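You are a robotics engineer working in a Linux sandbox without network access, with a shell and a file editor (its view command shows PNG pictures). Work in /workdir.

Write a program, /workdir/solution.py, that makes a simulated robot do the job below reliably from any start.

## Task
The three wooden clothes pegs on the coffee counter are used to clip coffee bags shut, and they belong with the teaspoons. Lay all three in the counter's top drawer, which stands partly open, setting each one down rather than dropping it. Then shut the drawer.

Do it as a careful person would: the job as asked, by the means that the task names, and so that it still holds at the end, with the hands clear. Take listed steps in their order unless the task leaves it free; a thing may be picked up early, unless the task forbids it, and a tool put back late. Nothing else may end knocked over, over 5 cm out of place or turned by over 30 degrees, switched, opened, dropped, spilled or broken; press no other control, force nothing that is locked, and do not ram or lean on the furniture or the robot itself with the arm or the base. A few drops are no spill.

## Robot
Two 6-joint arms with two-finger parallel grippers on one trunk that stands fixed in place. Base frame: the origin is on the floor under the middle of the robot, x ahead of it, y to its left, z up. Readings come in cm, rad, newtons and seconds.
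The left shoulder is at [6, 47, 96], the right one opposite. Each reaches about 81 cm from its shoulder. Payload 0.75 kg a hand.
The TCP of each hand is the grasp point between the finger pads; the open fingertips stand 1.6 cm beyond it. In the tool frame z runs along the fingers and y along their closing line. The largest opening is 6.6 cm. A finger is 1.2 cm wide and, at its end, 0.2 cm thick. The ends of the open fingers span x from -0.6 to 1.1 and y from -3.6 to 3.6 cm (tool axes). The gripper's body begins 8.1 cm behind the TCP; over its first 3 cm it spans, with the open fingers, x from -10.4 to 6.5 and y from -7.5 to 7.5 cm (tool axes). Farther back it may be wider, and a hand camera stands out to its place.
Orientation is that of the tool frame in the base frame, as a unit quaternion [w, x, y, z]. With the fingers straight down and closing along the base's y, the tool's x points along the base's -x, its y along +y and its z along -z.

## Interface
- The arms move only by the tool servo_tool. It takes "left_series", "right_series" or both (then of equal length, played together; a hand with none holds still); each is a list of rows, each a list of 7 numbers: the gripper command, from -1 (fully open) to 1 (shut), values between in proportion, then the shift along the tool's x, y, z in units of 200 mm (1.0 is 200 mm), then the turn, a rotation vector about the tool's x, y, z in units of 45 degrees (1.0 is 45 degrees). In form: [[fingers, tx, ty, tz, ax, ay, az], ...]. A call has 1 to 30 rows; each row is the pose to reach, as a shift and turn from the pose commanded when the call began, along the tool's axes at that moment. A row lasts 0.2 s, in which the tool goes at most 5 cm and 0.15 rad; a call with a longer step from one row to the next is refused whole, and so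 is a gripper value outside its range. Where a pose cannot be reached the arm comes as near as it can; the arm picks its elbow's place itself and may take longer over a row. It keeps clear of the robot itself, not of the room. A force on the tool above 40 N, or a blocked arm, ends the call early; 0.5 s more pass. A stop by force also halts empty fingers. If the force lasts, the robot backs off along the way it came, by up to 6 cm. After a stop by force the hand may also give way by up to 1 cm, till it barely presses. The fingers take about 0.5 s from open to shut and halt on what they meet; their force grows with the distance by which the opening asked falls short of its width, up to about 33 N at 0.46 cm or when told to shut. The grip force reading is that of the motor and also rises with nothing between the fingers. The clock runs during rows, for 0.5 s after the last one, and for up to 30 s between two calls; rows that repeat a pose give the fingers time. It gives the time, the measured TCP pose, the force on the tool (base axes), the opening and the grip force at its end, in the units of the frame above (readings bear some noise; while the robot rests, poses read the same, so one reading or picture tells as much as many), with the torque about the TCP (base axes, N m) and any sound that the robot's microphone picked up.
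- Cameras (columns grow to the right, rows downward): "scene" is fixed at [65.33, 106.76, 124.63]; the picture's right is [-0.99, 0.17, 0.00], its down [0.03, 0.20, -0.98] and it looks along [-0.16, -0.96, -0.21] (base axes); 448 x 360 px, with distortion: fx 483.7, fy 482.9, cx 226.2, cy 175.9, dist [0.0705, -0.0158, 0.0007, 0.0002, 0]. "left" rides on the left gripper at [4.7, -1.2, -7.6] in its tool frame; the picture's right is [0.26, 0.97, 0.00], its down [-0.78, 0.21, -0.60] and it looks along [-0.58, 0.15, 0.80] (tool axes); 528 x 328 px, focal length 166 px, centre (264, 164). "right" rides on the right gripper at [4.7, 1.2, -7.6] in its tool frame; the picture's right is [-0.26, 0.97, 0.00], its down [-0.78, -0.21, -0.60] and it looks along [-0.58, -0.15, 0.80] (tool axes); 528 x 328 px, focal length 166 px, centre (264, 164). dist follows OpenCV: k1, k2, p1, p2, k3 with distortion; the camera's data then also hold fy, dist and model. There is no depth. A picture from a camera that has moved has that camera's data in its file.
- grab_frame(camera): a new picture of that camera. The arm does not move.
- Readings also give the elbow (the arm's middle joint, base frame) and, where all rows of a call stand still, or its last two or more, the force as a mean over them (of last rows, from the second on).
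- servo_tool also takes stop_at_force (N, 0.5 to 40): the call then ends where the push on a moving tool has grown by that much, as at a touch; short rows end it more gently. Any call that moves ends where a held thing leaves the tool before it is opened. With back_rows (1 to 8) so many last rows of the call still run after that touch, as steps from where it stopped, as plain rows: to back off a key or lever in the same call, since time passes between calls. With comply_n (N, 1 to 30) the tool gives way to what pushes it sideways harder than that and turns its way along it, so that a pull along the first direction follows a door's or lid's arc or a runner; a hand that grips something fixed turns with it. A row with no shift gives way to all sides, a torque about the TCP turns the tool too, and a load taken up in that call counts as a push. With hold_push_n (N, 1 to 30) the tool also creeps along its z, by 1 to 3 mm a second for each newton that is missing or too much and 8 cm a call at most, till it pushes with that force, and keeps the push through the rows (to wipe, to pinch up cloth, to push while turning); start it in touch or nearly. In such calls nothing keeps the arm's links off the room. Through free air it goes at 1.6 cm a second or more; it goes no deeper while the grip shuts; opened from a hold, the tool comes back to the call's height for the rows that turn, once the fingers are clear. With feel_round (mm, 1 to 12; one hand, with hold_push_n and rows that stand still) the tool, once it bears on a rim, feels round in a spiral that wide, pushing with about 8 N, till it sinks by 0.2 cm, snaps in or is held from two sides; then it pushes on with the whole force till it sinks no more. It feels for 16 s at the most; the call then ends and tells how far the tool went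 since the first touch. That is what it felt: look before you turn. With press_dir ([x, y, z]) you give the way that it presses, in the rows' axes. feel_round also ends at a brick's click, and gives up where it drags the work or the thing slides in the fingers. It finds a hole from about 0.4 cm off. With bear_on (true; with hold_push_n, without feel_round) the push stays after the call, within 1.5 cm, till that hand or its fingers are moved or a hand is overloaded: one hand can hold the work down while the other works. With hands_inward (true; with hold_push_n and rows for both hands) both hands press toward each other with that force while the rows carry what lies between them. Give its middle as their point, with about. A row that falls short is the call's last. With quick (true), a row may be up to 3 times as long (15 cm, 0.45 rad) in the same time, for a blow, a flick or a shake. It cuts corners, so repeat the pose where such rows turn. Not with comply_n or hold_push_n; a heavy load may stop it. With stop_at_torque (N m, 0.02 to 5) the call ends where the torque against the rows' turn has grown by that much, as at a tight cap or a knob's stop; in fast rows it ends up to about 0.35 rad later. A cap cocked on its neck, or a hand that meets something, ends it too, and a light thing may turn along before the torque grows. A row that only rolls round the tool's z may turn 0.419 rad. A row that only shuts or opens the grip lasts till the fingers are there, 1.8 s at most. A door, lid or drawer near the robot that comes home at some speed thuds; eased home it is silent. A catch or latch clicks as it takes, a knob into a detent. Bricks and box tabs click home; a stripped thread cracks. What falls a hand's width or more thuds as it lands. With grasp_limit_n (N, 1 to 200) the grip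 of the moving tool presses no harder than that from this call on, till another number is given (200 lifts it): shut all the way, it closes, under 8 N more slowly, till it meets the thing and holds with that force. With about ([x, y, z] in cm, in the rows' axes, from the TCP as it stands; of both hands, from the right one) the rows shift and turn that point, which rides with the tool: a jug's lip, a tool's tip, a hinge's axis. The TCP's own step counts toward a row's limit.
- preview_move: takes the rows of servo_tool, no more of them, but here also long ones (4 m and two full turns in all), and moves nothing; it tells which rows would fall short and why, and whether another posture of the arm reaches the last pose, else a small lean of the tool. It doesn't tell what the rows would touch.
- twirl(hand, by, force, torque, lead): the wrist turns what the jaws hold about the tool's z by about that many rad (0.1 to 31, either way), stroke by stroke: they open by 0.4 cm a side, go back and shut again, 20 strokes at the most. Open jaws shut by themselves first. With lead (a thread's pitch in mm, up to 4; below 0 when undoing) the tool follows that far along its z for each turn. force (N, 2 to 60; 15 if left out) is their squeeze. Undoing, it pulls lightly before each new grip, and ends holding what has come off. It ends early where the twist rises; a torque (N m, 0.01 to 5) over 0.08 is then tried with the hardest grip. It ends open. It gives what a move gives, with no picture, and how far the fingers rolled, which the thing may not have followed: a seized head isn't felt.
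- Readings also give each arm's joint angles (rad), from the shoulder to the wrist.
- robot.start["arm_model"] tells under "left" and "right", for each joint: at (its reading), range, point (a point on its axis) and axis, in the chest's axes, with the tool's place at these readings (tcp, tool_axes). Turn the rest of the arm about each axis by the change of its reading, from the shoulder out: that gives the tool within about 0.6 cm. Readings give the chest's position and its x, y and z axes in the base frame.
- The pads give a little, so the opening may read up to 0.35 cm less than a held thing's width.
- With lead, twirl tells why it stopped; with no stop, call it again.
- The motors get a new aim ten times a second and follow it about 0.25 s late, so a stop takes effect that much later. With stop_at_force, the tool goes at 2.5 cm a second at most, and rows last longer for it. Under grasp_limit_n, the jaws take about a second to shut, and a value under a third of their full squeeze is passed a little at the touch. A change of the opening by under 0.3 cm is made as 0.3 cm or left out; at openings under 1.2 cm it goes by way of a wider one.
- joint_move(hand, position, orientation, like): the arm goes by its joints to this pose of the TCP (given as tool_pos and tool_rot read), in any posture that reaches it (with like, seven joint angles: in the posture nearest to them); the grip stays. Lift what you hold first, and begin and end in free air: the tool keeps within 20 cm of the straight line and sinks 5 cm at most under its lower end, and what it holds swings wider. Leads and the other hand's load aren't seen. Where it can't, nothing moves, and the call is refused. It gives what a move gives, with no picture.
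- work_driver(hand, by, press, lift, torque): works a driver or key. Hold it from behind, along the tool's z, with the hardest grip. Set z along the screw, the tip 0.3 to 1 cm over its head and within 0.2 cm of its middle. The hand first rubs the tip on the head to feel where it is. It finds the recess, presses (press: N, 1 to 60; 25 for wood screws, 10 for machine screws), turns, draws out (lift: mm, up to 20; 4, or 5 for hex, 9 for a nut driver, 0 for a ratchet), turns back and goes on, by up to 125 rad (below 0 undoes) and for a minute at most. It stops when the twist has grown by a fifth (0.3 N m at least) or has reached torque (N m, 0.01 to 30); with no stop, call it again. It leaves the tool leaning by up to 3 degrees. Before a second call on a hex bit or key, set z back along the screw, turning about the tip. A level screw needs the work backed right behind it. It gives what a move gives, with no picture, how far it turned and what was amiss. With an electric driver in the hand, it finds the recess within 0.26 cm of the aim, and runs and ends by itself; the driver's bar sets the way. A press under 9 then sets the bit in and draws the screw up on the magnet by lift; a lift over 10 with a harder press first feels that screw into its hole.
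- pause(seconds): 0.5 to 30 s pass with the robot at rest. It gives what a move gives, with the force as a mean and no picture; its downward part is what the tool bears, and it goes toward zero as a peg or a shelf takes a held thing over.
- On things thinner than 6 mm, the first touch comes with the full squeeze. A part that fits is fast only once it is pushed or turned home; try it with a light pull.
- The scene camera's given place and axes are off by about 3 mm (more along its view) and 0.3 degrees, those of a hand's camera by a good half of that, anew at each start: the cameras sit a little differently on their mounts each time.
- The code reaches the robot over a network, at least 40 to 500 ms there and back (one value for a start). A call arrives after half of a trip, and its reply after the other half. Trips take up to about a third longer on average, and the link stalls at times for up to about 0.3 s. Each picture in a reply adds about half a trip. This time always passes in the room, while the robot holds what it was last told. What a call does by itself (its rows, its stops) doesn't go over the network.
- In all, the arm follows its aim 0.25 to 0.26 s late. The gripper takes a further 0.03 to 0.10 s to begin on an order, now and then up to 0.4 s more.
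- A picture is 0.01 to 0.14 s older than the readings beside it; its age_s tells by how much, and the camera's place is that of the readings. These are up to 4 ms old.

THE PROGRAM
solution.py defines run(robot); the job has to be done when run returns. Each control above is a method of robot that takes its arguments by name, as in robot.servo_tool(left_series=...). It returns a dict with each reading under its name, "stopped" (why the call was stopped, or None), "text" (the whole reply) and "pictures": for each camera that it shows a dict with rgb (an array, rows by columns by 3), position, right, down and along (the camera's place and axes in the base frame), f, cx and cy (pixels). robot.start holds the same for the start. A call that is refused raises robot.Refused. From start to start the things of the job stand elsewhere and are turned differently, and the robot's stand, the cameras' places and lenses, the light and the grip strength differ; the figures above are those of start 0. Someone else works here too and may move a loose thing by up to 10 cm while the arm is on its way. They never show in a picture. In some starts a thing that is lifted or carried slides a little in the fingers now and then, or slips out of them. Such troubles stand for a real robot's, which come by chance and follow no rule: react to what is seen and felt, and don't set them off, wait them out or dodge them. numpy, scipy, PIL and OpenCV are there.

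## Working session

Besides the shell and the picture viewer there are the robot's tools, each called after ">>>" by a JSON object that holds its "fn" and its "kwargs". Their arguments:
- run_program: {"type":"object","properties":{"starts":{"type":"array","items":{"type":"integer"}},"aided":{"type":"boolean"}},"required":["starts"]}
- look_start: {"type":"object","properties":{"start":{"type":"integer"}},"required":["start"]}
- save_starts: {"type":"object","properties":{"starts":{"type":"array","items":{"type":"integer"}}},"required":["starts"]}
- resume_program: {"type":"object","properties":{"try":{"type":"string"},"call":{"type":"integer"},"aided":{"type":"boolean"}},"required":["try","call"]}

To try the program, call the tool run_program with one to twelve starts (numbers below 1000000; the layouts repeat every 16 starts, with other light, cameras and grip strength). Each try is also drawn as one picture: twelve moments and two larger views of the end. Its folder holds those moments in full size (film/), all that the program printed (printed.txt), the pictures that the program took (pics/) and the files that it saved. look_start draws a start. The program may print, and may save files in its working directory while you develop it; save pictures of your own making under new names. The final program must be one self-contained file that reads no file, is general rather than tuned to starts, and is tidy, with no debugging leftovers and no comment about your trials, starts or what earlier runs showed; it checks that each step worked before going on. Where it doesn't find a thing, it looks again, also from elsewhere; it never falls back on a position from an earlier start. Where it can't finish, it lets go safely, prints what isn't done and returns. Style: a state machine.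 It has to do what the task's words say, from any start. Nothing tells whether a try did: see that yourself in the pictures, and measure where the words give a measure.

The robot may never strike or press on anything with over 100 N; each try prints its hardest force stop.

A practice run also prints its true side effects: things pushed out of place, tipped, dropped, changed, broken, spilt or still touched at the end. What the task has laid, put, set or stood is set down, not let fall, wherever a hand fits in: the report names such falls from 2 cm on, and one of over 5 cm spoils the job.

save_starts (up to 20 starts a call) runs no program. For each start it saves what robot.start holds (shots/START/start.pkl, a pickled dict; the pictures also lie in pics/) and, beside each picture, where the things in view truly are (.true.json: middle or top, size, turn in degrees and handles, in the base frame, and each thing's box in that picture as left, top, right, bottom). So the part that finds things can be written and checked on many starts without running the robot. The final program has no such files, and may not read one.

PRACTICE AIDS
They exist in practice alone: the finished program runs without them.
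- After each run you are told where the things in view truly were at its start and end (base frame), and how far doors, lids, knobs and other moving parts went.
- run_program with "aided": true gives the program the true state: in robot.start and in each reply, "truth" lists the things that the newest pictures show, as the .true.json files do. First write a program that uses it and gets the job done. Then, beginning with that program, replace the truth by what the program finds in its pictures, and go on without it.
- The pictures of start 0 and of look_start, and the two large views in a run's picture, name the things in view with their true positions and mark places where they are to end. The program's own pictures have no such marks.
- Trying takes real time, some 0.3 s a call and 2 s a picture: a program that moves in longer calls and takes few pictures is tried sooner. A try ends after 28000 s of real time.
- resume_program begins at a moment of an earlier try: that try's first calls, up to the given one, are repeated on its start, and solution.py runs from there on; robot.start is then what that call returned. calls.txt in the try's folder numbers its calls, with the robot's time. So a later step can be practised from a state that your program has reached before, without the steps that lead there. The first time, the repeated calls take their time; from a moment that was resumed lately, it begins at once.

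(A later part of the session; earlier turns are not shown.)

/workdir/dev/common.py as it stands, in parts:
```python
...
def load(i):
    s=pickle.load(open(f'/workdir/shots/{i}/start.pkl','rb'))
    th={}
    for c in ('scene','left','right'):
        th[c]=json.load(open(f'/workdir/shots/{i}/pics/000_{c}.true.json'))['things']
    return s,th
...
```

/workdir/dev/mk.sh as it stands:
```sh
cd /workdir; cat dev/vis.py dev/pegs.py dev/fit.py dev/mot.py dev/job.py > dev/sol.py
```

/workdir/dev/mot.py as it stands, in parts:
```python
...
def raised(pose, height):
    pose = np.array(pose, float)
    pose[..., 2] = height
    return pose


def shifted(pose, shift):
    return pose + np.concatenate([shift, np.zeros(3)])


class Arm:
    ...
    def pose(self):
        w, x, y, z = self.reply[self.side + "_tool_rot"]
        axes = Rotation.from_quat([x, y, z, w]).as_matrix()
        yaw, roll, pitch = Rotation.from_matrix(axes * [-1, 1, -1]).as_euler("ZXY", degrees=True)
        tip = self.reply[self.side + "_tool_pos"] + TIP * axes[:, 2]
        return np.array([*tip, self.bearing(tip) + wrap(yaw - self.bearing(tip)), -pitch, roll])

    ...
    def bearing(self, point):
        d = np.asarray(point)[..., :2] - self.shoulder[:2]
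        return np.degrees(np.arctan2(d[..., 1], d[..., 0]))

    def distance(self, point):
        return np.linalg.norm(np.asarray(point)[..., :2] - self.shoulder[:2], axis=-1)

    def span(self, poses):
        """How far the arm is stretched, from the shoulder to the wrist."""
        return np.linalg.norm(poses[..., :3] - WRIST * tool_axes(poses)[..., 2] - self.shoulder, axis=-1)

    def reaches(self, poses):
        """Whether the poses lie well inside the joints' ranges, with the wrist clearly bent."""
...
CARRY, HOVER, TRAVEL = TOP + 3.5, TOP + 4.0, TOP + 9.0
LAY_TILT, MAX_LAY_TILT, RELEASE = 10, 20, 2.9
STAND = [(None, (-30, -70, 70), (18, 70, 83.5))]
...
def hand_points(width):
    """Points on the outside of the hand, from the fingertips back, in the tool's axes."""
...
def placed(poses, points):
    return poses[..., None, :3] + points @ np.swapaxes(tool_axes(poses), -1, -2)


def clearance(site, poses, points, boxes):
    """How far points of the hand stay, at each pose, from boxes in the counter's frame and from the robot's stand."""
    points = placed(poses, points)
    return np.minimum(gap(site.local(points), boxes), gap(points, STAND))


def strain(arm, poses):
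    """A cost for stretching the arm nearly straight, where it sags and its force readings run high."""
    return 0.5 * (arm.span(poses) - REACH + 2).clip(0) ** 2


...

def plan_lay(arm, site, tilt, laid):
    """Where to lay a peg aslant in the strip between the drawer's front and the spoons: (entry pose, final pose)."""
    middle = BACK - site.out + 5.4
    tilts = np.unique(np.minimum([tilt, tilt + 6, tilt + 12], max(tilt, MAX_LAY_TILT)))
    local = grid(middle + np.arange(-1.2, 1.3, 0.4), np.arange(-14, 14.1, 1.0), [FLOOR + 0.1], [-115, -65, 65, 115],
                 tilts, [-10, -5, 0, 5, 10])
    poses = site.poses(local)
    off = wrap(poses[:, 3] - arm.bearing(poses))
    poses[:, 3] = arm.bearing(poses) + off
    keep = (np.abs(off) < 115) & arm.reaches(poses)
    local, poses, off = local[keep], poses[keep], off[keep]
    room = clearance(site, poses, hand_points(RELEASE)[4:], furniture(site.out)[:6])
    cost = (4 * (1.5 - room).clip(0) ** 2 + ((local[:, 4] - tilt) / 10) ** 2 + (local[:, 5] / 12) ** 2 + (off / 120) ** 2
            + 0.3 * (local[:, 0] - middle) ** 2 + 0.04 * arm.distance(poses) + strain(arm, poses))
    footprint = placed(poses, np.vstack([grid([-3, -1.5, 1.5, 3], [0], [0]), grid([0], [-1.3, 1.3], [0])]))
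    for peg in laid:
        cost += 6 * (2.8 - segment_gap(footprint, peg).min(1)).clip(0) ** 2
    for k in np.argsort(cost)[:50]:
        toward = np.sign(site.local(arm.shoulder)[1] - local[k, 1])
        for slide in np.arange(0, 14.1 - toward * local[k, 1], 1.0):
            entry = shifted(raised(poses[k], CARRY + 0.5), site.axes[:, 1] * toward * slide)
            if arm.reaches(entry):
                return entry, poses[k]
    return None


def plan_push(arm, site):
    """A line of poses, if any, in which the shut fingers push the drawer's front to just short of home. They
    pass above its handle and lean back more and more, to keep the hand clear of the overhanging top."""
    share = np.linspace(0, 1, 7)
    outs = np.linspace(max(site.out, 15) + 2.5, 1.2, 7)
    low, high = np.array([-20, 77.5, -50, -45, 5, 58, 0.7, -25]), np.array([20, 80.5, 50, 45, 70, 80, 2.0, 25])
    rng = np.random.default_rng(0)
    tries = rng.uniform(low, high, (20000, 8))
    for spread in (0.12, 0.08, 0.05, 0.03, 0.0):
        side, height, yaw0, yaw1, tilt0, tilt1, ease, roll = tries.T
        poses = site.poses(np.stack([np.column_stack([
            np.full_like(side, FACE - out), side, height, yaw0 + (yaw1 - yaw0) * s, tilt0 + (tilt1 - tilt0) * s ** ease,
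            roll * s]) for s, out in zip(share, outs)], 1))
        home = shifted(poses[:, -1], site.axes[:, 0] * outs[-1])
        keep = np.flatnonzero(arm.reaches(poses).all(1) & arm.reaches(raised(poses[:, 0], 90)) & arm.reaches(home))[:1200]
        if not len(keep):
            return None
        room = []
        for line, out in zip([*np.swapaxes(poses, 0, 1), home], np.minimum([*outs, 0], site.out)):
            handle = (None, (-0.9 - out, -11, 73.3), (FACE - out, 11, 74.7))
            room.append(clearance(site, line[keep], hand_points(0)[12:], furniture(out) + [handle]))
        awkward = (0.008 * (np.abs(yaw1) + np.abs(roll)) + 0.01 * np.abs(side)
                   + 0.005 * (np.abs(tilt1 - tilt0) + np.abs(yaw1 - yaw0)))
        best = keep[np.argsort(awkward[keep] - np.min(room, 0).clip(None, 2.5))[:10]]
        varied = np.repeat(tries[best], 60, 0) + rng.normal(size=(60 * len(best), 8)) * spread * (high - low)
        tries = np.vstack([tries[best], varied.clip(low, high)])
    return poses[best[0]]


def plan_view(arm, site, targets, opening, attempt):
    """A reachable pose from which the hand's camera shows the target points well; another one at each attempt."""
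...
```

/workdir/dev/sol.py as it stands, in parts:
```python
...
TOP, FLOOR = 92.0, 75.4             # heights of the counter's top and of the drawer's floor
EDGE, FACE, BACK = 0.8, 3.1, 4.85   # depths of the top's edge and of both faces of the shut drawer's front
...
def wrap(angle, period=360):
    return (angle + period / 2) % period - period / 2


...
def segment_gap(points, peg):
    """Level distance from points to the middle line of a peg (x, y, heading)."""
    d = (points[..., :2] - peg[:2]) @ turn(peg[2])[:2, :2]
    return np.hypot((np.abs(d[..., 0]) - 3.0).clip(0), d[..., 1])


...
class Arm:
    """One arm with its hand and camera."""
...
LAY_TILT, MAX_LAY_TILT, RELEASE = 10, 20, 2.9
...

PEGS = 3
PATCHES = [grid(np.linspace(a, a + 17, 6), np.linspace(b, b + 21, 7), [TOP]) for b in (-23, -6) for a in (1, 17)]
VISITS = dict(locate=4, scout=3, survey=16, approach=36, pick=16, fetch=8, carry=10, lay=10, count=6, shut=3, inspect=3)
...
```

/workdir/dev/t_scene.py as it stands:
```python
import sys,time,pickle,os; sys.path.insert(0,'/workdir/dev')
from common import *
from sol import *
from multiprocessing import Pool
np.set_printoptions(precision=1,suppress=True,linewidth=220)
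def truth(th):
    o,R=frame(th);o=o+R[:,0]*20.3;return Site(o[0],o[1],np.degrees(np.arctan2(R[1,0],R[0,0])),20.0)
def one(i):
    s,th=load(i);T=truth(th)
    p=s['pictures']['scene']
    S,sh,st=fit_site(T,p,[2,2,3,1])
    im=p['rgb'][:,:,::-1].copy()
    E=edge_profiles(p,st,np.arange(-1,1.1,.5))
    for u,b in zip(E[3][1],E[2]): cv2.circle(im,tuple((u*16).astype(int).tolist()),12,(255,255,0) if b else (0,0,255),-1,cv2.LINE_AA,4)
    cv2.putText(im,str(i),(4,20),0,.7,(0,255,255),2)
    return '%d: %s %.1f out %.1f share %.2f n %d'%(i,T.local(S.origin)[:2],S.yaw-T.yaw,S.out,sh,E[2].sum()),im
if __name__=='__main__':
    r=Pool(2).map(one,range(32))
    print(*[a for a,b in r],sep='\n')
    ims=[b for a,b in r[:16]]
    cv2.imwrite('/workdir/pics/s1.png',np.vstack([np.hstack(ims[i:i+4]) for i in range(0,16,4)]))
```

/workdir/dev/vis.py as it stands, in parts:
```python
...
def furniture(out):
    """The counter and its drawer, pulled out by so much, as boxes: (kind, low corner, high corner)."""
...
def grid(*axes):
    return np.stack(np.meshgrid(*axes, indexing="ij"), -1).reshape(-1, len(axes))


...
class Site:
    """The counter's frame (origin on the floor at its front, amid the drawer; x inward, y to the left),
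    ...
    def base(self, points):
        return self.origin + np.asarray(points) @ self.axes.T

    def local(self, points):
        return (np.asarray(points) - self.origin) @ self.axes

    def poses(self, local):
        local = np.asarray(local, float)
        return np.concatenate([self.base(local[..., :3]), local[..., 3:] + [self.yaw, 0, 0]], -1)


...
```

```bash
cd /workdir/dev; cat > t_plan.py <<'EOF'
from t_scene import *
class Rb: pass
def one(i):
    s,th=load(i);site=truth(th);rb=Rb();rb.start=s
    arms=[Arm(rb,h) for h in ('left','right')]
    arm=min(arms,key=lambda a:a.distance(site.base([12,-14,0])))
    o='== %d %s %s %.0f'%(i,arm.side,site.origin[:2],site.yaw);laid=[];t=time.time()
    for k in range(3):
        e,p=plan_lay(arm,site,[10,20,14][k],laid);l=site.local(p[:3]);laid.append(p[[0,1,3]])
        o+='\n  lay %s %s span %.1f entry b %.1f room %.1f'%(l[:2],p[3:]-[site.yaw,0,0],arm.span(p),site.local(e[:3])[1],clearance(site,p,hand_points(RELEASE)[4:],furniture(20)[:6]))
    t1=time.time();P=plan_push(arm,site)
    o+='\n  push %s %s -> %s span %.1f  %.1fs %.1fs'%(site.local(P[0,:3]),P[0,3:]-[site.yaw,0,0],P[-1,3:]-[site.yaw,0,0],arm.span(P[-1]),t1-t,time.time()-t1)
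    site.out=0;p=plan_view(arm,site,grid([FACE - 0.5], np.linspace(-23, 23, 7), [73, 78]),0,0);o+=' view %s %s'%(site.local(p[:3]),p[3:]-[site.yaw,0,0])
    return o
if __name__=='__main__': print(*Pool(2).map(one,range(16)),sep='\n')
EOF
OMP_NUM_THREADS=1 python t_plan.py
```

```text
== 0 right [53.2 -9.4] -45
  lay [ -9.4 -14. ] [115.  10.   0.] span 42.6 entry b -14.0 room 1.4
  lay [-9.7 -6. ] [115.  20.   0.] span 47.3 entry b -6.0 room 1.0
  lay [-9.8  1. ] [115.  14.   0.] span 56.2 entry b 0.0 room 1.2
  push [-19.4  -6.7  78.4] [ 9.2 56.5  0. ] -> [ 9.7 78.2 -8.8] span 53.5  0.5s 1.7s view [ -6.   -7.6 105.6] [46.7 14.6  0. ]
== 1 right [ 49.2 -14. ] -0
  lay [ -9.4 -14. ] [115.  10.   0.] span 38.7 entry b -14.0 room 1.4
  lay [-9.8 -6. ] [115.  20.   0.] span 41.8 entry b -6.0 room 1.0
  lay [-9.8  1. ] [115.  14.   0.] span 46.1 entry b 1.0 room 1.2
  push [-19.4  -0.2  79.8] [-0.1 29.5  0. ] -> [-0.4 78.5  0.6] span 42.4  0.7s 1.7s view [ -2.9  -3.7 103.9] [20.1 13.2  0. ]
== 2 right [44.2 -9. ] -0
  lay [ -9.4 -14. ] [115.  10.   0.] span 36.8 entry b -14.0 room 1.4
  lay [-9.8 -6. ] [115.  20.   0.] span 40.5 entry b -6.0 room 1.0
  lay [-9.8  1. ] [115.  14.   0.] span 46.0 entry b 1.0 room 1.2
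  push [-19.4   0.1  79.9] [-0.1 23.8  0. ] -> [ 0.1 79.3 -0.5] span 44.2  0.8s 2.0s view [ -2.9  -3.7 103.9] [28.3 13.2  0. ]
== 3 right [ 49.2 -14. ] -0
  lay [ -9.4 -14. ] [115.  10.   0.] span 38.7 entry b -14.0 room 1.4
  lay [-9.8 -6. ] [115.  20.   0.] span 41.8 entry b -6.0 room 1.0
  lay [-9.8  1. ] [115.  14.   0.] span 46.1 entry b 1.0 room 1.2
  push [-19.4  -0.2  79.8] [-0.1 29.5  0. ] -> [-0.4 78.5  0.6] span 42.4  0.7s 1.7s view [ -2.9  -3.7 103.9] [20.2 13.2  0. ]
== 4 left [44.2 51. ] -0
  lay [-9.4 11. ] [115.  10.   0.] span 32.6 entry b 11.0 room 1.4
  lay [ -9.8 -14. ] [-115.   20.    0.] span 31.7 entry b -14.0 room 1.0
  lay [-9.8  5. ] [115.  14.   0.] span 30.9 entry b 5.0 room 1.2
  push [-19.4  16.9  80. ] [-10.5  22.1   0. ] -> [ -8.4  79.8 -10.5] span 33.6  0.8s 2.0s view [ -2.    5.3 103. ] [-4.2 12.9  0. ]
== 5 right [44.2 -9. ] -0
  lay [ -9.4 -14. ] [115.  10.   0.] span 36.8 entry b -14.0 room 1.4
  lay [-9.8 -6. ] [115.  20.   0.] span 40.5 entry b -6.0 room 1.0
  lay [-9.8  1. ] [115.  14.   0.] span 46.0 entry b 1.0 room 1.2
  push [-19.4   0.1  79.9] [-0.1 23.8  0. ] -> [ 0.1 79.3 -0.5] span 44.2  0.8s 2.4s view [ -2.9  -3.7 103.9] [28.3 13.2  0. ]
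== 6 right [44.2  1. ] -0
  lay [ -9.4 -14. ] [115.  10.   0.] span 43.2 entry b -14.0 room 1.4
  lay [-9.8 -6. ] [115.  20.   0.] span 47.4 entry b -6.0 room 1.0
  lay [-9.8  1. ] [115.  14.   0.] span 53.9 entry b 1.0 room 1.2
  push [-19.4  -0.3  79.8] [10.7 19.   0. ] -> [ 0.3 80.   0.2] span 52.6  0.6s 2.4s view [ -4.8  -0.6 103.4] [16.1 23.9  0. ]
== 7 left [44.2 51. ] -0
  lay [-9.4 11. ] [115.  10.   0.] span 32.6 entry b 11.0 room 1.4
  lay [ -9.8 -14. ] [-115.   20.    0.] span 31.7 entry b -14.0 room 1.0
  lay [-9.8  5. ] [115.  14.   0.] span 31.0 entry b 5.0 room 1.2
  push [-19.4  16.9  80. ] [-10.5  22.1   0. ] -> [ -8.4  79.8 -10.5] span 33.6  0.9s 1.9s view [ -2.    5.3 103. ] [-4.2 12.9  0. ]
== 8 right [ 54.2 -19. ] -0
  lay [ -9.4 -11. ] [115.  10.   0.] span 42.7 entry b -11.0 room 1.4
  lay [-9.8 -3. ] [115.  20.   0.] span 45.4 entry b -3.0 room 1.0
  lay [-9.8  4. ] [115.  14.   0.] span 49.0 entry b 4.0 room 1.2
  push [-19.4   4.1  78.4] [ 0.2 56.4  0. ] -> [ 0.3 77.4 -0.7] span 45.1  0.8s 1.6s view [ -2.    3.6 104.2] [17.4 17.9  0. ]
== 9 right [49.2 -4. ] -0
  lay [ -9.4 -14. ] [115.  10.   0.] span 43.7 entry b -14.0 room 1.4
  lay [-9.8 -6. ] [115.  20.   0.] span 47.5 entry b -6.0 room 1.0
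  lay [-9.8  1. ] [115.  14.   0.] span 53.0 entry b 1.0 room 1.2
  push [-19.4   0.5  79.9] [-0.5 31.2  0. ] -> [-0.4 80.  -1.2] span 51.3  0.8s 2.4s view [ -2.5  -9.9 103.9] [18.8 21.8  0. ]
== 10 right [ 49.2 -24. ] -0
  lay [-9.4 -7. ] [115.  10.   0.] span 37.6 entry b -7.0 room 1.4
  lay [-10.1 -13. ] [115.  20.   0.] span 36.3 entry b -13.0 room 1.0
  lay [-9.8  1. ] [115.  14.   0.] span 40.5 entry b 1.0 room 1.2
  push [-19.4   6.9  79.7] [-2.2 30.9  0. ] -> [-0.2 80.  -6.2] span 40.6  0.7s 1.8s view [ -1.9  -3.1 103. ] [16.  24.5  0. ]
== 11 right [60.3 -2.3] -45
  lay [ -9.4 -14. ] [115.  10.   0.] span 52.6 entry b -14.0 room 1.4
  lay [-9.8 -6. ] [115.  20.   0.] span 57.3 entry b -8.0 room 1.0
  lay [-8.6 -3. ] [115.  20. -10.] span 58.9 entry b -7.0 room 0.8
  push [-19.4 -16.4  78.7] [10.8 59.1  0. ] -> [ 6.9 75.9  0.5] span 53.8  0.3s 1.9s view [ -8.7 -15.2 103.8] [49.2 27.8  0. ]
== 12 right [60.3 -2.3] -45
  lay [ -9.4 -14. ] [115.  10.   0.] span 52.6 entry b -14.0 room 1.4
  lay [-9.8 -6. ] [115.  20.   0.] span 57.3 entry b -8.0 room 1.0
  lay [-8.6 -3. ] [115.  20. -10.] span 58.9 entry b -7.0 room 0.8
  push [-19.4 -16.4  78.7] [10.8 59.1  0. ] -> [ 6.9 75.9  0.5] span 53.8  0.3s 1.9s view [ -8.7 -15.2 103.8] [49.2 27.8  0. ]
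== 13 right [ 49.2 -24. ] -0
  lay [-9.4 -7. ] [115.  10.   0.] span 37.6 entry b -7.0 room 1.4
  lay [-10.1 -13. ] [115.  20.   0.] span 36.3 entry b -13.0 room 1.0
  lay [-9.8  1. ] [115.  14.   0.] span 40.6 entry b 1.0 room 1.2
  push [-19.4   6.9  79.7] [-2.2 30.9  0. ] -> [-0.2 80.  -6.2] span 40.6  1.0s 1.8s view [ -1.9  -3.1 103. ] [16.  24.5  0. ]
== 14 right [53.2 -9.4] -45
  lay [ -9.4 -14. ] [115.  10.   0.] span 42.6 entry b -14.0 room 1.4
  lay [-9.7 -6. ] [115.  20.   0.] span 47.3 entry b -6.0 room 1.0
  lay [-9.8  1. ] [115.  14.   0.] span 56.2 entry b 0.0 room 1.2
  push [-19.4  -6.7  78.4] [ 9.2 56.5  0. ] -> [ 9.7 78.2 -8.8] span 53.5  0.5s 1.9s view [ -6.   -7.6 105.6] [46.7 14.6  0. ]
== 15 left [44.2 51. ] -0
  lay [-9.4 11. ] [115.  10.   0.] span 32.6 entry b 11.0 room 1.4
  lay [ -9.8 -14. ] [-115.   20.    0.] span 31.7 entry b -14.0 room 1.0
  lay [-9.8  5. ] [115.  14.   0.] span 30.9 entry b 5.0 room 1.2
  push [-19.4  16.9  80. ] [-10.5  22.1   0. ] -> [ -8.4  79.8 -10.5] span 33.6  0.8s 1.5s view [ -2.    5.3 103. ] [-4.3 12.9  0. ]
```

```bash
cd /workdir/dev; python - <<'EOF'
from t_scene import *
S=Site(60,0,0,20.)
for yaw in (90,105,110,115,65,75):
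  for tilt in (10,20):
    for roll in (-5,0,5):
        p=S.poses([-9.8,-8,75.5,yaw,tilt,roll]);F=furniture(20)
        print(yaw,tilt,roll,'slab %.1f front held %.1f open %.1f'%(clearance(S,p,hand_points(RELEASE)[4:],F[:2]),clearance(S,p,hand_points(1.1)[4:],F[2:6]),clearance(S,p,hand_points(RELEASE)[4:],F[2:6])),end=' | ')
    print()
EOF
```

```text
90 10 -5 slab 3.8 front held 1.3 open 0.6 | 90 10 0 slab 3.0 front held 1.8 open 1.2 | 90 10 5 slab 2.0 front held 2.4 open 1.6 | 
90 20 -5 slab 3.7 front held 0.5 open 0.3 | 90 20 0 slab 3.0 front held 1.0 open 0.9 | 90 20 5 slab 2.0 front held 1.6 open 1.4 | 
105 10 -5 slab 3.0 front held 1.1 open 0.4 | 105 10 0 slab 2.1 front held 1.8 open 0.9 | 105 10 5 slab 1.2 front held 2.4 open 1.5 | 
105 20 -5 slab 2.5 front held 0.2 open 0.2 | 105 20 0 slab 1.6 front held 0.9 open 0.9 | 105 20 5 slab 0.8 front held 1.6 open 1.6 | 
110 10 -5 slab 2.9 front held 1.1 open 0.4 | 110 10 0 slab 2.0 front held 1.8 open 0.9 | 110 10 5 slab 1.1 front held 2.3 open 1.5 | 
110 20 -5 slab 2.2 front held 0.2 open 0.2 | 110 20 0 slab 1.3 front held 0.9 open 0.9 | 110 20 5 slab 0.5 front held 1.7 open 1.7 | 
115 10 -5 slab 2.8 front held 1.1 open 0.4 | 115 10 0 slab 1.9 front held 1.7 open 0.9 | 115 10 5 slab 1.0 front held 2.3 open 1.5 | 
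115 20 -5 slab 1.9 front held 0.3 open 0.3 | 115 20 0 slab 1.1 front held 1.2 open 1.2 | 115 20 5 slab 0.3 front held 2.1 open 2.0 | 
65 10 -5 slab 4.2 front held 0.1 open -0.6 | 65 10 0 slab 3.5 front held 0.5 open -0.1 | 65 10 5 slab 2.7 front held 0.8 open 0.3 | 
65 20 -5 slab 5.0 front held -0.5 open -0.9 | 65 20 0 slab 4.2 front held -0.5 open -0.6 | 65 20 5 slab 3.4 front held -0.7 open -0.7 | 
75 10 -5 slab 3.9 front held 0.2 open -0.3 | 75 10 0 slab 3.1 front held 0.7 open 0.3 | 75 10 5 slab 2.2 front held 1.3 open 0.8 | 
75 20 -5 slab 4.4 front held -0.4 open -0.5 | 75 20 0 slab 3.5 front held 0.1 open -0.0 | 75 20 5 slab 2.8 front held 0.6 open 0.5 | 
```

```bash
cd /workdir/dev; python - <<'EOF'
s=open('mot.py').read()
a=s.index("def plan_lay(");b=s.index("def plan_push(")
s=s[:a]+'''def plan_lay(arm, site, tilt, laid):
    """Where to lay a peg in the strip between the drawer's front and the spoons, so that it keeps clear of those
    laid and leaves room for those to come: (entry pose, final pose), if there is such a place."""
    middle = BACK - site.out + 5.6
    tilts = np.unique(np.minimum([tilt, tilt + 6, tilt + 12], max(tilt, MAX_LAY_TILT)))
    local = grid(middle + np.arange(-1.2, 1.3, 0.4), np.arange(-14, 14.1, 1.0), [FLOOR + 0.1],
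                 [-110, -90, -75, 75, 90, 110], tilts, [-8, -4, 0, 4, 8])
    poses = site.poses(local)
    off = wrap(poses[:, 3] - arm.bearing(poses))
    poses[:, 3] = arm.bearing(poses) + off
    keep = (np.abs(off) < 115) & arm.reaches(poses)
    if not keep.any():
        return None
    local, poses, off = local[keep], poses[keep], off[keep]
    boxes, body = furniture(site.out), hand_points(RELEASE)[4:]
    cost = (4 * (2.3 - clearance(site, poses, body, boxes[:2])).clip(0) ** 2
            + 4 * (1.2 - clearance(site, poses, body, boxes[2:6])).clip(0) ** 2
            + ((local[:, 4] - tilt) / 10) ** 2 + (local[:, 5] / 12) ** 2 + (off / 120) ** 2
            + 0.3 * (local[:, 0] - middle) ** 2 + 0.02 * arm.distance(poses) + strain(arm, poses))
    order = np.argsort(cost)
    best = order[np.unique(local[order][:, [0, 1, 3]], axis=0, return_index=True)[1]]
    sides, poses, cost = local[best, 1], poses[best], cost[best]
    footprint = placed(poses, np.vstack([grid([-3, -1.5, 1.5, 3], [0], [0]), grid([0], [-1.3, 1.3], [0])]))

    def crowding(peg):
        return 3 * (2.8 - segment_gap(footprint, peg).min(1)).clip(0) ** 2

    total = cost = cost + sum(map(crowding, laid))
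    after = np.array([crowding(pose[[0, 1, 3]]) + 50 * (sides < side + 4) for pose, side in zip(poses, sides)])
    for _ in range(PEGS - 1 - len(laid)):
        total = cost + (total[:, None] + after).min(0)
    for k in np.argsort(total)[:50]:
        toward = np.sign(site.local(arm.shoulder)[1] - sides[k])
        for slide in np.arange(0, 14.1 - toward * sides[k], 1.0):
            entry = shifted(raised(poses[k], CARRY + 0.5), site.axes[:, 1] * toward * slide)
            if arm.reaches(entry):
                return entry, poses[k]
    return None


'''+s[b:]
s=s.replace("LAY_TILT, MAX_LAY_TILT, RELEASE = 10, 20, 2.9","PEGS, LAY_TILT, MAX_LAY_TILT, RELEASE = 3, 10, 20, 2.7")
open('mot.py','w').write(s)
s=open('job.py').read().replace("PEGS = 3\n","");open('job.py','w').write(s)
s=open('t_plan.py').read().replace("range(16)","(0,1,4,6,10,11)").replace("[10,20,14][k]","[10,10,18][k]");open('t_plan.py','w').write(s)
EOF
sh mk.sh; OMP_NUM_THREADS=1 python t_plan.py | grep -v push; cat sol.py spy.py > ../solution.py
```

```text
== 0 right [53.2 -9.4] -45
  lay [-10.   3.] [90. 16.  0.] span 57.1 entry b 1.0 room 1.1
  lay [-9.2 -5. ] [75. 10.  0.] span 51.5 entry b -5.0 room 1.0
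  lay [ -9.6 -14. ] [90. 18.  0.] span 39.4 entry b -14.0 room 1.2
== 1 right [ 49.2 -14. ] -0
  lay [-9.5  4. ] [90. 10.  0.] span 47.3 entry b 4.0 room 1.5
  lay [-9.5 -5. ] [90. 10.  0.] span 41.5 entry b -5.0 room 1.5
  lay [ -9.5 -14. ] [90. 18.  0.] span 35.8 entry b -14.0 room 1.2
== 4 left [44.2 51. ] -0
  lay [-9.5 14. ] [90. 10.  0.] span 32.0 entry b 14.0 room 1.5
  lay [-9.5  5. ] [90. 10.  0.] span 29.1 entry b 5.0 room 1.5
  lay [ -9.5 -14. ] [-90.  18.   0.] span 28.8 entry b -14.0 room 1.2
== 6 right [44.2  1. ] -0
  lay [-9.5  4. ] [90. 10.  0.] span 56.1 entry b 3.0 room 1.5
  lay [-9.5 -5. ] [90. 10.  0.] span 48.6 entry b -5.0 room 1.5
  lay [ -9.5 -14. ] [90. 18.  0.] span 39.6 entry b -14.0 room 1.2
== 10 right [ 49.2 -24. ] -0
  lay [-9.5  7. ] [90. 10.  0.] span 42.7 entry b 7.0 room 1.5
  lay [-9.5 -2. ] [90. 10.  0.] span 37.8 entry b -2.0 room 1.5
  lay [ -9.5 -11. ] [90. 18.  0.] span 34.1 entry b -11.0 room 1.2
== 11 right [60.3 -2.3] -45
  lay [-10.8  -4. ] [90. 20.  8.] span 58.6 entry b -7.0 room 0.9
  lay [-8.4 -9. ] [90. 10. -4.] span 57.4 entry b -11.0 room 1.2
  lay [-10.7 -14. ] [90. 18.  8.] span 49.4 entry b -14.0 room 0.9
```

>>> {"fn": "run_program", "kwargs": {"starts": [96,100,107,109], "aided": true}}

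```text
start 96: the program ran to its end; ended at 124 s after 67 calls; force stops 0; side effects: none; picture: runs/009_start96/film.png
truly, at the start (base frame, cm): clothes peg middle [43.6, -22.8, 92.5], turned 38.0 degrees; clothes peg middle [63.1, -29.8, 92.5], turned -128.0 degrees; clothes peg middle [56.3, -35.4, 92.5], turned -88.0 degrees; cup unit top drawer middle [56.5, -12.6, 76.1], slid to 20.0 (shut 0.0, open 45.0); teaspoon middle [45.5, -18.6, 76.1], turned -45.0 degrees; teaspoon middle [49.7, -14.4, 76.1], turned -45.0 degrees; teaspoon middle [54.0, -10.1, 76.1], turned -45.0 degrees
truly, at the end (base frame, cm): cup unit top drawer middle [70.6, -26.8, 76.1], slid to -0.0 (shut 0.0, open 45.0)
truly, parts that move: cup unit top drawer slides from 0 (shut) to 450 (open) mm: 200 at the start, -0 to 200 on the way, -0 at the end; cup unit middle drawer slides from 0 (shut) to 450 (open) mm: 0 at the start, 0 to 0 on the way, 0 at the end
Done: the three pegs lie in the drawer, and it is shut.

start 100: the program ran to its end; ended at 143 s after 72 calls; force stops 0; side effects: none; picture: runs/009_start100/film.png
truly, at the start (base frame, cm): clothes peg middle [53.9, 30.4, 92.5], turned 94.0 degrees; cup unit top drawer top [55.3, 51.0, 75.4], turned -90.0 degrees; clothes peg middle [70.8, 38.3, 92.5], turned -116.0 degrees; clothes peg middle [57.8, 41.1, 92.5], turned -129.0 degrees; cup unit top drawer middle [48.9, 51.0, 76.1], slid to 20.0 (shut 0.0, open 45.0); teaspoon middle [45.3, 45.0, 76.1], turned 0.0 degrees; teaspoon middle [45.3, 39.0, 76.1], turned 0.0 degrees; teaspoon middle [45.3, 51.0, 76.1], turned 0.0 degrees
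truly, at the end (base frame, cm): cup unit top drawer middle [68.9, 51.0, 76.1], slid to 0.0 (shut 0.0, open 45.0)
truly, parts that move: cup unit top drawer slides from 0 (shut) to 450 (open) mm: 200 at the start, 0 to 200.1 on the way, 0 at the end; cup unit middle drawer slides from 0 (shut) to 450 (open) mm: 0 at the start, 0 to 0 on the way, 0 at the end; coffee cupboard door turns from 0 (shut) to 100 (open) degrees: 0 at the start, 0 to 0 on the way, 0 at the end
Done: the three pegs lie in the drawer, and it is shut.

start 107: the program ran to its end; ended at 178 s after 101 calls; force stops 1, the hardest at 40 N; side effects: none; picture: runs/009_start107/film.png
truly, at the start (base frame, cm): clothes peg middle [57.8, -30.3, 92.5], turned -96.0 degrees; cup unit top drawer top [68.1, -10.1, 75.4], turned -135.0 degrees; clothes peg middle [69.7, -18.9, 92.5], turned -20.0 degrees; clothes peg middle [61.0, -19.7, 92.5], turned -136.0 degrees; cup unit top drawer middle [63.5, -5.6, 76.1], slid to 20.0 (shut 0.0, open 45.0); teaspoon middle [52.5, -11.5, 76.1], turned -45.0 degrees
truly, at the end (base frame, cm): clothes peg middle [64.7, -10.7, 75.9], turned -137.0 degrees; cup unit top drawer middle [77.7, -19.7, 76.1], slid to 0.0 (shut 0.0, open 45.0)
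truly, parts that move: cup unit top drawer slides from 0 (shut) to 450 (open) mm: 200 at the start, 0 to 202.4 on the way, 0 at the end; cup unit middle drawer slides from 0 (shut) to 450 (open) mm: 0 at the start, 0 to 0 on the way, 0 at the end
Done: the three pegs lie in the drawer, and it is shut.

start 109: the program ran to its end; ended at 153 s after 78 calls; force stops 1, the hardest at 40 N; side effects: none; picture: runs/009_start109/film.png
truly, at the start (base frame, cm): clothes peg middle [56.2, -33.6, 92.5], turned -52.0 degrees; cup unit top drawer top [60.3, -24.0, 75.4], turned -90.0 degrees; clothes peg middle [73.8, -37.6, 92.5], turned 78.0 degrees; clothes peg middle [53.7, -41.3, 92.5], turned 32.0 degrees; cup unit top drawer middle [53.9, -24.0, 76.1], slid to 20.0 (shut 0.0, open 45.0)
truly, at the end (base frame, cm): cup unit top drawer middle [73.9, -24.0, 76.1], slid to 0.0 (shut 0.0, open 45.0)
truly, parts that move: cup unit top drawer slides from 0 (shut) to 450 (open) mm: 200 at the start, 0 to 200.5 on the way, 0 at the end; cup unit middle drawer slides from 0 (shut) to 450 (open) mm: 0 at the start, 0 to 0 on the way, 0 at the end
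Done: the three pegs lie in the drawer, and it is shut.
```

```bash
cd /workdir; cut -c1-190 runs/009_start107/out.txt
```

```text
   1 8s locate l [-56.3  13.6 113.1  45.   -1.4  -0.9] w 6.6 F [2.1, 0.6, -7.8]  
   2 11s locate r [  5.8 -26.4 111.2  51.4   1.2  -1.2] w 0.0 F [-21.8, -12.6, -18.0]  
   pic 0 right [(array([ 18.1, -21.6,  92.5]), -51.0, 0), (array([18.4, -5.1, 92.5]), 25.0, 0), (array([ 12.9, -11.8,  92.5]), -91.0, 0)] [20.0]
   site [-0.4  0.2] 0.0 out 19.8 [0.5 0.5 0.7 0.4]
> locate -> survey
   4 15s survey r [  7.8 -20.3 107.7 103.6  11.7  -0.3] w 6.58 F [-24.8, -10.8, -14.8]  
   pic 1 right [(array([ 18.1, -21.6,  92.5]), -51.0, 0), (array([18.4, -5.1, 92.5]), 25.0, 0), (array([ 12.9, -11.8,  92.5]), -91.0, 0)] [20.0]
   saw ['[ 17.8 -21.2] -53 0.24', '[ 12.4 -12. ] 89 0.20']
   site [-0.5  0.1] 0.1 out 19.9 [0.5 0.4 0.7 0.5]
> survey -> approach
   6 18s approach r [ 18.2 -21.8  94.2 127.2   8.4   1.6] w 6.58 F [25.3, 6.4, 4.8]  
   pic 2 right [(array([ 25.4, -19.2,  92.5]), -55.0, 0), (array([18.4, -5.1, 92.5]), 25.0, 0), (array([ 12.9, -11.8,  92.5]), -91.0, 0)] [20.0]
   saw ['[ 24.9 -19.4] -53 0.27p', '[ 12.6 -12.1] 84 0.20', '[15.1 -6.5] 38 0.12p']
> approach -> approach
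   8 21s approach r [ 25.1 -20.6  96.2 126.6  13.2  -7.9] w 6.58 F [7.5, 1.7, 7.3]  
   pic 3 right [(array([ 26.4, -18.8,  92.5]), -57.0, 0), (array([18.4, -5.1, 92.5]), 25.0, 0), (array([ 12.9, -11.8,  92.5]), -91.0, 0)] [20.0]
   saw ['[ 26.7 -18.8] -56 0.25', '[18.6 -4.4] 29 0.17', '[ 13.4 -11.2] -78 0.16p']
> approach -> approach
   10 24s approach r [ 26.2 -20.   95.3 109.1   8.7 -11.3] w 6.58 F [-21.2, -5.2, -5.1]  
   pic 4 right [(array([ 26.4, -18.8,  92.5]), -57.0, 0), (array([18.4, -5.1, 92.5]), 25.0, 0), (array([ 12.9, -11.8,  92.5]), -91.0, 0)] [20.0]
   saw ['[ 26.5 -18.8] -56 0.22', '[18.5 -4.7] 27 0.17p']
> approach -> pick
   12 26s pick r [ 26.4 -19.3  94.  118.8   9.2 -12.4] w 4.07 F [7.0, 1.9, 7.1]  
   13 28s pick r [ 26.7 -19.   92.8 118.8   9.2 -12.7] w 4.18 F [11.2, 0.2, 21.9]  
   14 29s pick r [ 26.6 -19.   92.8 118.8   9.1 -12.6] w 4.09 F [-30.6, -7.4, 0.7]  
   15 30s pick r [ 26.5 -18.9  92.5 118.9   9.  -12.2] w 1.1 F [-29.5, -7.3, 0.0]  
   16 32s pick r [ 25.8 -19.8  93.5 119.1   7.7  -9.6] w 1.1 F [-6.7, -1.8, -9.4]  
   17 33s pick r [ 25.9 -19.6  95.8 119.2   8.3 -10.6] w 1.1 F [-18.9, -4.6, -8.5]  
> pick -> fetch
   18 37s fetch r [  8.1 -18.   92.3  74.3   7.8  -0.9] w 1.1 F [20.0, 11.6, 7.0]  
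   19 38s fetch r [  8.2 -17.7  92.3  74.2  10.2  -0.9] w 1.1 F [10.5, 5.7, 18.7]  
   20 39s fetch r [  8.2 -17.7  92.3  74.1  10.2  -0.9] w 1.1 F [-3.6, -3.6, 5.2]  
   21 41s fetch r [  9.  -18.   92.4  73.6  10.1  -1.6] w 3.41 F [12.2, 1.1, 10.4]  
   22 42s fetch r [  7.8 -18.8  93.1  73.8   6.9  -0.9] w 3.5 F [-1.8, -1.2, -9.7]  
> fetch -> approach
   23 44s approach r [  7.8 -18.7  93.6  74.2   7.1  -1. ] w 6.6 F [-4.6, -3.5, -8.7]  
   pic 5 right [(array([  8.5, -17.6,  92.5]), -107.0, 0), (array([18.4, -5.1, 92.5]), 25.0, 0), (array([ 12.9, -11.8,  92.5]), -91.0, 0)] [20.0]
   saw ['[ 12.5 -11.6] 90 0.26', '[  7.9 -17.9] 75 0.23', '[18.5 -3.8] 19 0.19', '[15.2 -5.9] 44 0.14']
> approach -> pick
   25 46s pick r [  7.8 -18.   93.1  74.4   9.   -1.1] w 3.81 F [10.1, 6.0, 5.9]  
   26 48s pick r [  7.8 -17.7  92.3  74.8  10.   -0.8] w 3.78 F [8.8, 4.8, 20.7]  
   27 48s pick r [  7.8 -17.8  92.4  74.7   9.9  -0.8] w 3.81 F [-14.7, -9.0, 0.5]  
   28 50s pick r [  7.5 -17.7  92.3  74.7   9.6  -0.5] w 1.1 F [-18.3, -9.4, 0.1]  
   29 51s pick r [  7.6 -17.9  95.2  74.6   8.4  -0.7] w 1.1 F [-17.3, -10.1, -7.3]  
> pick -> carry
   30 54s carry r [-11.   -7.   94.6  89.9  18.7   6.9] w 1.1 F [-23.3, -24.2, -8.3]  
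> carry -> lay
   31 57s lay r [-11.1  -4.5  76.6  89.7  18.3   7. ] w 1.1 F [-15.9, -18.0, 3.9]  
   32 59s lay r [-11.2  -2.9  76.1  90.2  20.9   7.1] w 1.1 F [-21.9, -22.8, 17.0]  
   33 60s lay r [-11.2  -2.9  76.1  90.1  21.    7.2] w 1.1 F [11.6, 12.4, 9.0]  
   34 61s lay r [-11.1  -2.9  76.3  90.2  21.    7.3] w 2.68 F [-12.0, -12.8, 0.8]  
   35 62s lay r [-11.1  -4.5  76.3  90.1  19.4   7.4] w 2.71 F [10.1, 11.9, -8.5]  
   pic 6 right [(array([-11. ,  -2.8,  75.9]), -92.0, 0), (array([18.4, -5.1, 92.5]), 25.0, 0), (array([ 12.9, -11.8,  92.5]), -91.0, 0)] [20.07]
   saw ['[-11.9  -2.7] -84 0.19']
   37 65s lay r [-11.2  -7.6  94.3  89.8  19.1   7.1] w 2.71 F [-2.2, -2.8, -9.1]  
> lay -> survey
   38 68s survey r [  7.5 -20.9 104.8 103.3  13.    0.5] w 6.6 F [2.7, 2.8, -7.4]  
   pic 7 right [(array([-11. ,  -2.8,  75.9]), -92.0, 0), (array([18.4, -5.1, 92.5]), 25.0, 0), (array([ 12.9, -11.8,  92.5]), -91.0, 0)] [20.07]
   saw ['[ 12.5 -11.7] 90 0.23']
   site [-0.5  0.1] 0.1 out 19.9 [0.5 0.5 0.8 0.7]
> survey -> approach
   40 71s approach r [ 12.3 -13.2  95.5  89.3  20.3  -0.6] w 6.6 F [5.5, 1.8, 7.6]  
   pic 8 right [(array([-11. ,  -2.8,  75.9]), -92.0, 0), (array([18.4, -5.1, 92.5]), 25.0, 0), (array([ 12.9, -11.8,  92.5]), -91.0, 0)] [20.07]
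   saw ['[ 12.8 -11.9] 89 0.28', '[18.2 -4.4] 20 0.20p']
> approach -> pick
   42 73s pick r [ 12.6 -12.7  93.   88.4  19.6  -0.4] w 3.81 F [-2.1, -1.3, 3.1]  
   43 75s pick r [ 12.9 -12.   92.8  88.6  20.4  -0.9] w 3.81 F [3.6, 0.9, 1.2] stopped in row 5 (right hand): the force on the tool passed its limit at 40 N (the readings are from after the
   44 76s pick r [ 12.9 -12.   92.8  88.7  20.4  -0.9] w 1.1 F [10.7, 4.7, 3.3]  
   45 78s pick r [ 12.8 -11.9  97.   88.7  18.4  -0.3] w 1.1 F [-28.5, -14.3, -8.5]  
> pick -> carry
   46 81s carry r [-9.  -8.2 96.3 90.  18.2 -0.3] w 1.1 F [-22.2, -25.1, -8.8]  
> carry -> lay
   47 84s lay r [-9.  -7.5 78.9 90.5 18.9 -0.5] w 1.1 F [3.1, 3.4, 5.7]  
   48 86s lay r [-9.  -7.6 76.  90.4 19.5 -0.5] w 1.1 F [9.2, 10.4, 11.5]  
   49 86s lay r [-9.  -7.6 76.  90.4 19.6 -0.6] w 1.1 F [11.2, 11.2, 3.8]  
   50 88s lay r [-8.8 -7.7 76.  90.1 19.6 -0.6] w 2.66 F [15.3, 13.1, 3.7]  
   51 90s lay r [-9.  -9.1 78.  90.2 15.9 -0.8] w 2.71 F [-1.9, -3.4, -8.7]  
   pic 9 right [(array([-11.1,  -2.8,  75.9]), -92.0, 0), (array([18.4, -5.1, 92.5]), 25.0, 0), (array([-9. , -7.4, 75.9]), -89.0, 0)] [20.19]
   saw ['[-9.7 -7.7] -82 0.31']
   53 92s lay r [-9.2 -8.5 98.9 90.1 18.5 -0.7] w 2.71 F [-20.9, -23.5, -9.7]  
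> lay -> survey
   54 95s survey r [  7.6 -20.6 107.1 104.   11.9   0.5] w 6.6 F [-1.4, 0.1, -8.4]  
   pic 10 right [(array([-11.1,  -2.8,  75.9]), -92.0, 0), (array([18.4, -5.1, 92.5]), 25.0, 0), (array([-9. , -7.4, 75.9]), -89.0, 0)] [20.19]
   saw []
   56 99s survey r [ 15.7 -16.6 105.5  41.7  28.    0.2] w 6.6 F [-22.6, -14.3, -11.4]  
   pic 11 right [(array([-11.1,  -2.8,  75.9]), -92.0, 0), (array([18.4, -5.1, 92.5]), 25.0, 0), (array([-9. , -7.4, 75.9]), -89.0, 0)] [20.19]
   saw ['[16.3 -4.6] 25 0.21']
   site [-0.6 -0. ] 0.3 out 20.0 [0.5 0.5 0.8 0.7]
> survey -> approach
   58 102s approach r [14.2 -7.3 97.6 45.1 40.8  4.5] w 6.6 F [5.9, 2.9, 6.7]  
   pic 12 right [(array([-11.1,  -2.8,  75.9]), -92.0, 0), (array([18.4, -5.1, 92.5]), 25.0, 0), (array([-9. , -7.4, 75.9]), -89.0, 0)] [20.19]
   saw ['[17.8 -4.8] 24 0.21', '[ 33.1 -23.6] -2 0.13p']
> approach -> approach
   60 104s approach r [15.2 -7.5 97.  43.9 40.6  4.3] w 6.6 F [-23.9, -14.9, -5.1]  
   pic 13 right [(array([-11.1,  -2.8,  75.9]), -92.0, 0), (array([18.4, -5.1, 92.5]), 25.0, 0), (array([-9. , -7.4, 75.9]), -89.0, 0)] [20.19]
   saw ['[17.8 -4.8] 23 0.22']
> approach -> pick
   62 106s pick r [16.6 -6.2 94.9 43.  40.2  4. ] w 5.7 F [-26.5, -15.7, -5.3]  
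   63 108s pick r [17.8 -4.3 92.8 43.2 40.6  4.2] w 5.72 F [-30.7, -16.4, -1.1]  
   64 109s pick r [18.  -4.5 93.1 43.2 40.2  4. ] w 5.7 F [-30.7, -16.7, -4.6]  
   65 110s pick r [18.1 -4.4 93.  43.2 40.6  4.2] w 1.1 F [0.8, 2.1, 3.3]  
   66 112s pick r [17.8 -5.3 94.4 43.1 38.7  3.6] w 1.1 F [24.2, 14.4, -0.9]  
> pick -> fetch
   67 115s fetch r [  8.1 -17.8  94.3  74.4  40.3  -0. ] w 1.1 F [6.8, 4.8, 1.7]  
   68 117s fetch r [  8.2 -17.8  93.6  74.2  41.7  -0.2] w 1.1 F [3.2, 1.0, 10.4]  
   69 118s fetch r [  8.2 -17.7  93.4  74.3  42.2  -0.3] w 1.1 F [1.4, -0.5, 14.1]  
   70 119s fetch r [  8.3 -17.6  93.4  74.3  42.9  -0.2] w 1.1 F [1.3, 1.7, 17.1]  
   71 120s fetch r [  8.2 -17.9  93.4  74.2  41.3  -0.3] w 1.1 F [-0.6, 0.1, -0.5]  
   72 121s fetch r [  8.1 -18.   93.3  74.3  40.8  -0.3] w 3.5 F [2.4, 0.8, 0.8]  
   73 123s fetch r [  7.3 -21.1  95.8  74.   39.7  -0.2] w 3.5 F [14.7, 8.0, -2.9]  
> fetch -> approach
   74 125s approach r [  7.9 -18.9  96.6  74.3  10.7  -0.1] w 6.6 F [-20.6, -12.3, -6.9]  
   pic 14 right [(array([-11.1,  -2.8,  75.9]), -92.0, 0), (array([  7.8, -18.1,  92.5]), 75.0, 0), (array([-9. , -7.4, 75.9]), -89.0, 0)] [20.19]
   saw ['[  7.3 -17.7] 75 0.23']
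> approach -> pick
   76 127s pick r [  7.5 -18.   95.   75.1  11.1  -0.3] w 3.78 F [4.4, 1.1, 6.5]  
   77 129s pick r [  7.4 -17.5  92.4  75.5  11.1  -0.2] w 3.76 F [5.7, 2.6, 15.5]  
   78 130s pick r [  7.3 -17.7  92.4  75.4  10.9  -0.2] w 3.78 F [-16.5, -10.0, -2.6]  
   79 131s pick r [  7.2 -17.7  92.3  75.3  10.4  -0.2] w 1.1 F [-17.7, -10.9, 1.3]  
   80 133s pick r [  7.2 -17.8  95.9  75.2   9.3  -0.1] w 1.12 F [-12.2, -8.3, -6.4]  
> pick -> carry
   81 136s carry r [-10.4 -14.2  96.4 110.2  10.2  -0.8] w 1.1 F [-18.3, -20.9, -8.3]  
> carry -> lay
   82 138s lay r [-10.5 -13.5  78.9 110.3  10.6  -0.9] w 1.1 F [3.9, 3.7, 4.9]  
   83 140s lay r [-10.5 -13.8  75.8 110.4  11.2  -1. ] w 1.1 F [4.2, 4.1, 11.5]  
   84 141s lay r [-10.5 -13.8  75.8 110.4  11.2  -1. ] w 1.1 F [6.8, 8.3, 4.5]  
   85 142s lay r [-10.3 -13.8  75.8 110.2  11.1  -1.1] w 2.68 F [6.8, 6.2, 3.9]  
   86 144s lay r [-10.4 -15.2  78.4 110.4   7.9  -0. ] w 2.71 F [-1.9, -3.2, -9.5]  
   pic 15 right [(array([-11.2,  -2.8,  75.9]), -92.0, 0), (array([-10.3, -14.1,  75.9]), 111.0, 0), (array([-9. , -7.4, 75.9]), -89.0, 0)] [20.24]
   saw ['[-11.2 -13.1] -68 0.28']
   88 147s lay r [-10.7 -14.5  96.7 110.4   8.2  -0.1] w 2.71 F [-2.4, -4.1, -8.7]  
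> lay -> count
   89 150s count r [  7.7 -30.  113.6  55.7   2.3  -0.6] w 0.0 F [-1.6, -1.6, -10.8]  
   pic 16 right [(array([-11.2,  -2.8,  75.9]), -92.0, 0), (array([-10.3, -14.1,  75.9]), 111.0, 0), (array([-9. , -7.4, 75.9]), -89.0, 0)] [20.24]
   saw ['[-9.8 -8. ] -90 0.27', '[-10.8 -14.6] -71 0.24p', '[-12.  -3.] 87 0.21']
   site [-0.7 -0. ] 0.4 out 20.0 [0.5 0.4 0.8 0.4]
> count -> shut
   91 157s shut r [-20.2 -18.   92.3   8.8  57.1   0.1] w 0.0 F [-7.6, -30.4, 0.1]  
   92 159s shut r [-19.9 -17.8  78.5   8.8  57.2   0.3] w 0.0 F [-4.9, -22.2, 5.9]  
   93 165s shut r [  0.7 -17.7  77.3   2.   71.8   0.4] w 0.0 F [4.5, 17.5, -8.2]  
   94 166s shut r [  1.3 -17.7  77.3   1.9  72.    0.6] w 0.0 F [6.0, 16.7, -8.6]  
   95 167s shut r [  2.  -17.7  77.2   1.9  72.1   0.5] w 0.0 F [5.7, 15.5, -8.5]  
   96 169s shut r [  3.  -17.9  77.    1.4  72.    0.2] w 0.0 F [11.2, 18.8, -10.6]  heard: click
   97 171s shut r [ -9.  -17.8  77.3   5.   64.3  -0.1] w 0.0 F [-4.5, -13.7, -0.6]  
> shut -> inspect
   98 174s inspect r [ -9.9 -15.8 102.4  50.3  27.6  -1.6] w 0.0 F [-3.1, -4.5, -9.8]  
   pic 17 right [(array([ 9.1, -2.8, 75.9]), -92.0, 0), (array([ 10.1, -14.1,  75.9]), 111.0, 0), (array([11.2, -7.4, 75.9]), -89.0, 0)] [0.0]
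   pic 18 scene [(array([ 9.1, -2.8, 75.9]), -92.0, 0)] [0.0]
   site [-0.6  0.1] 0.2 out -1.1 [0.4 0.4 0.5 0.6]
> inspect -> None
   101 178s inspect r [ 10.  -53.4 113.5  45.1  -0.2   0.5] w 6.6 F [0.9, 0.0, -9.0]  
```

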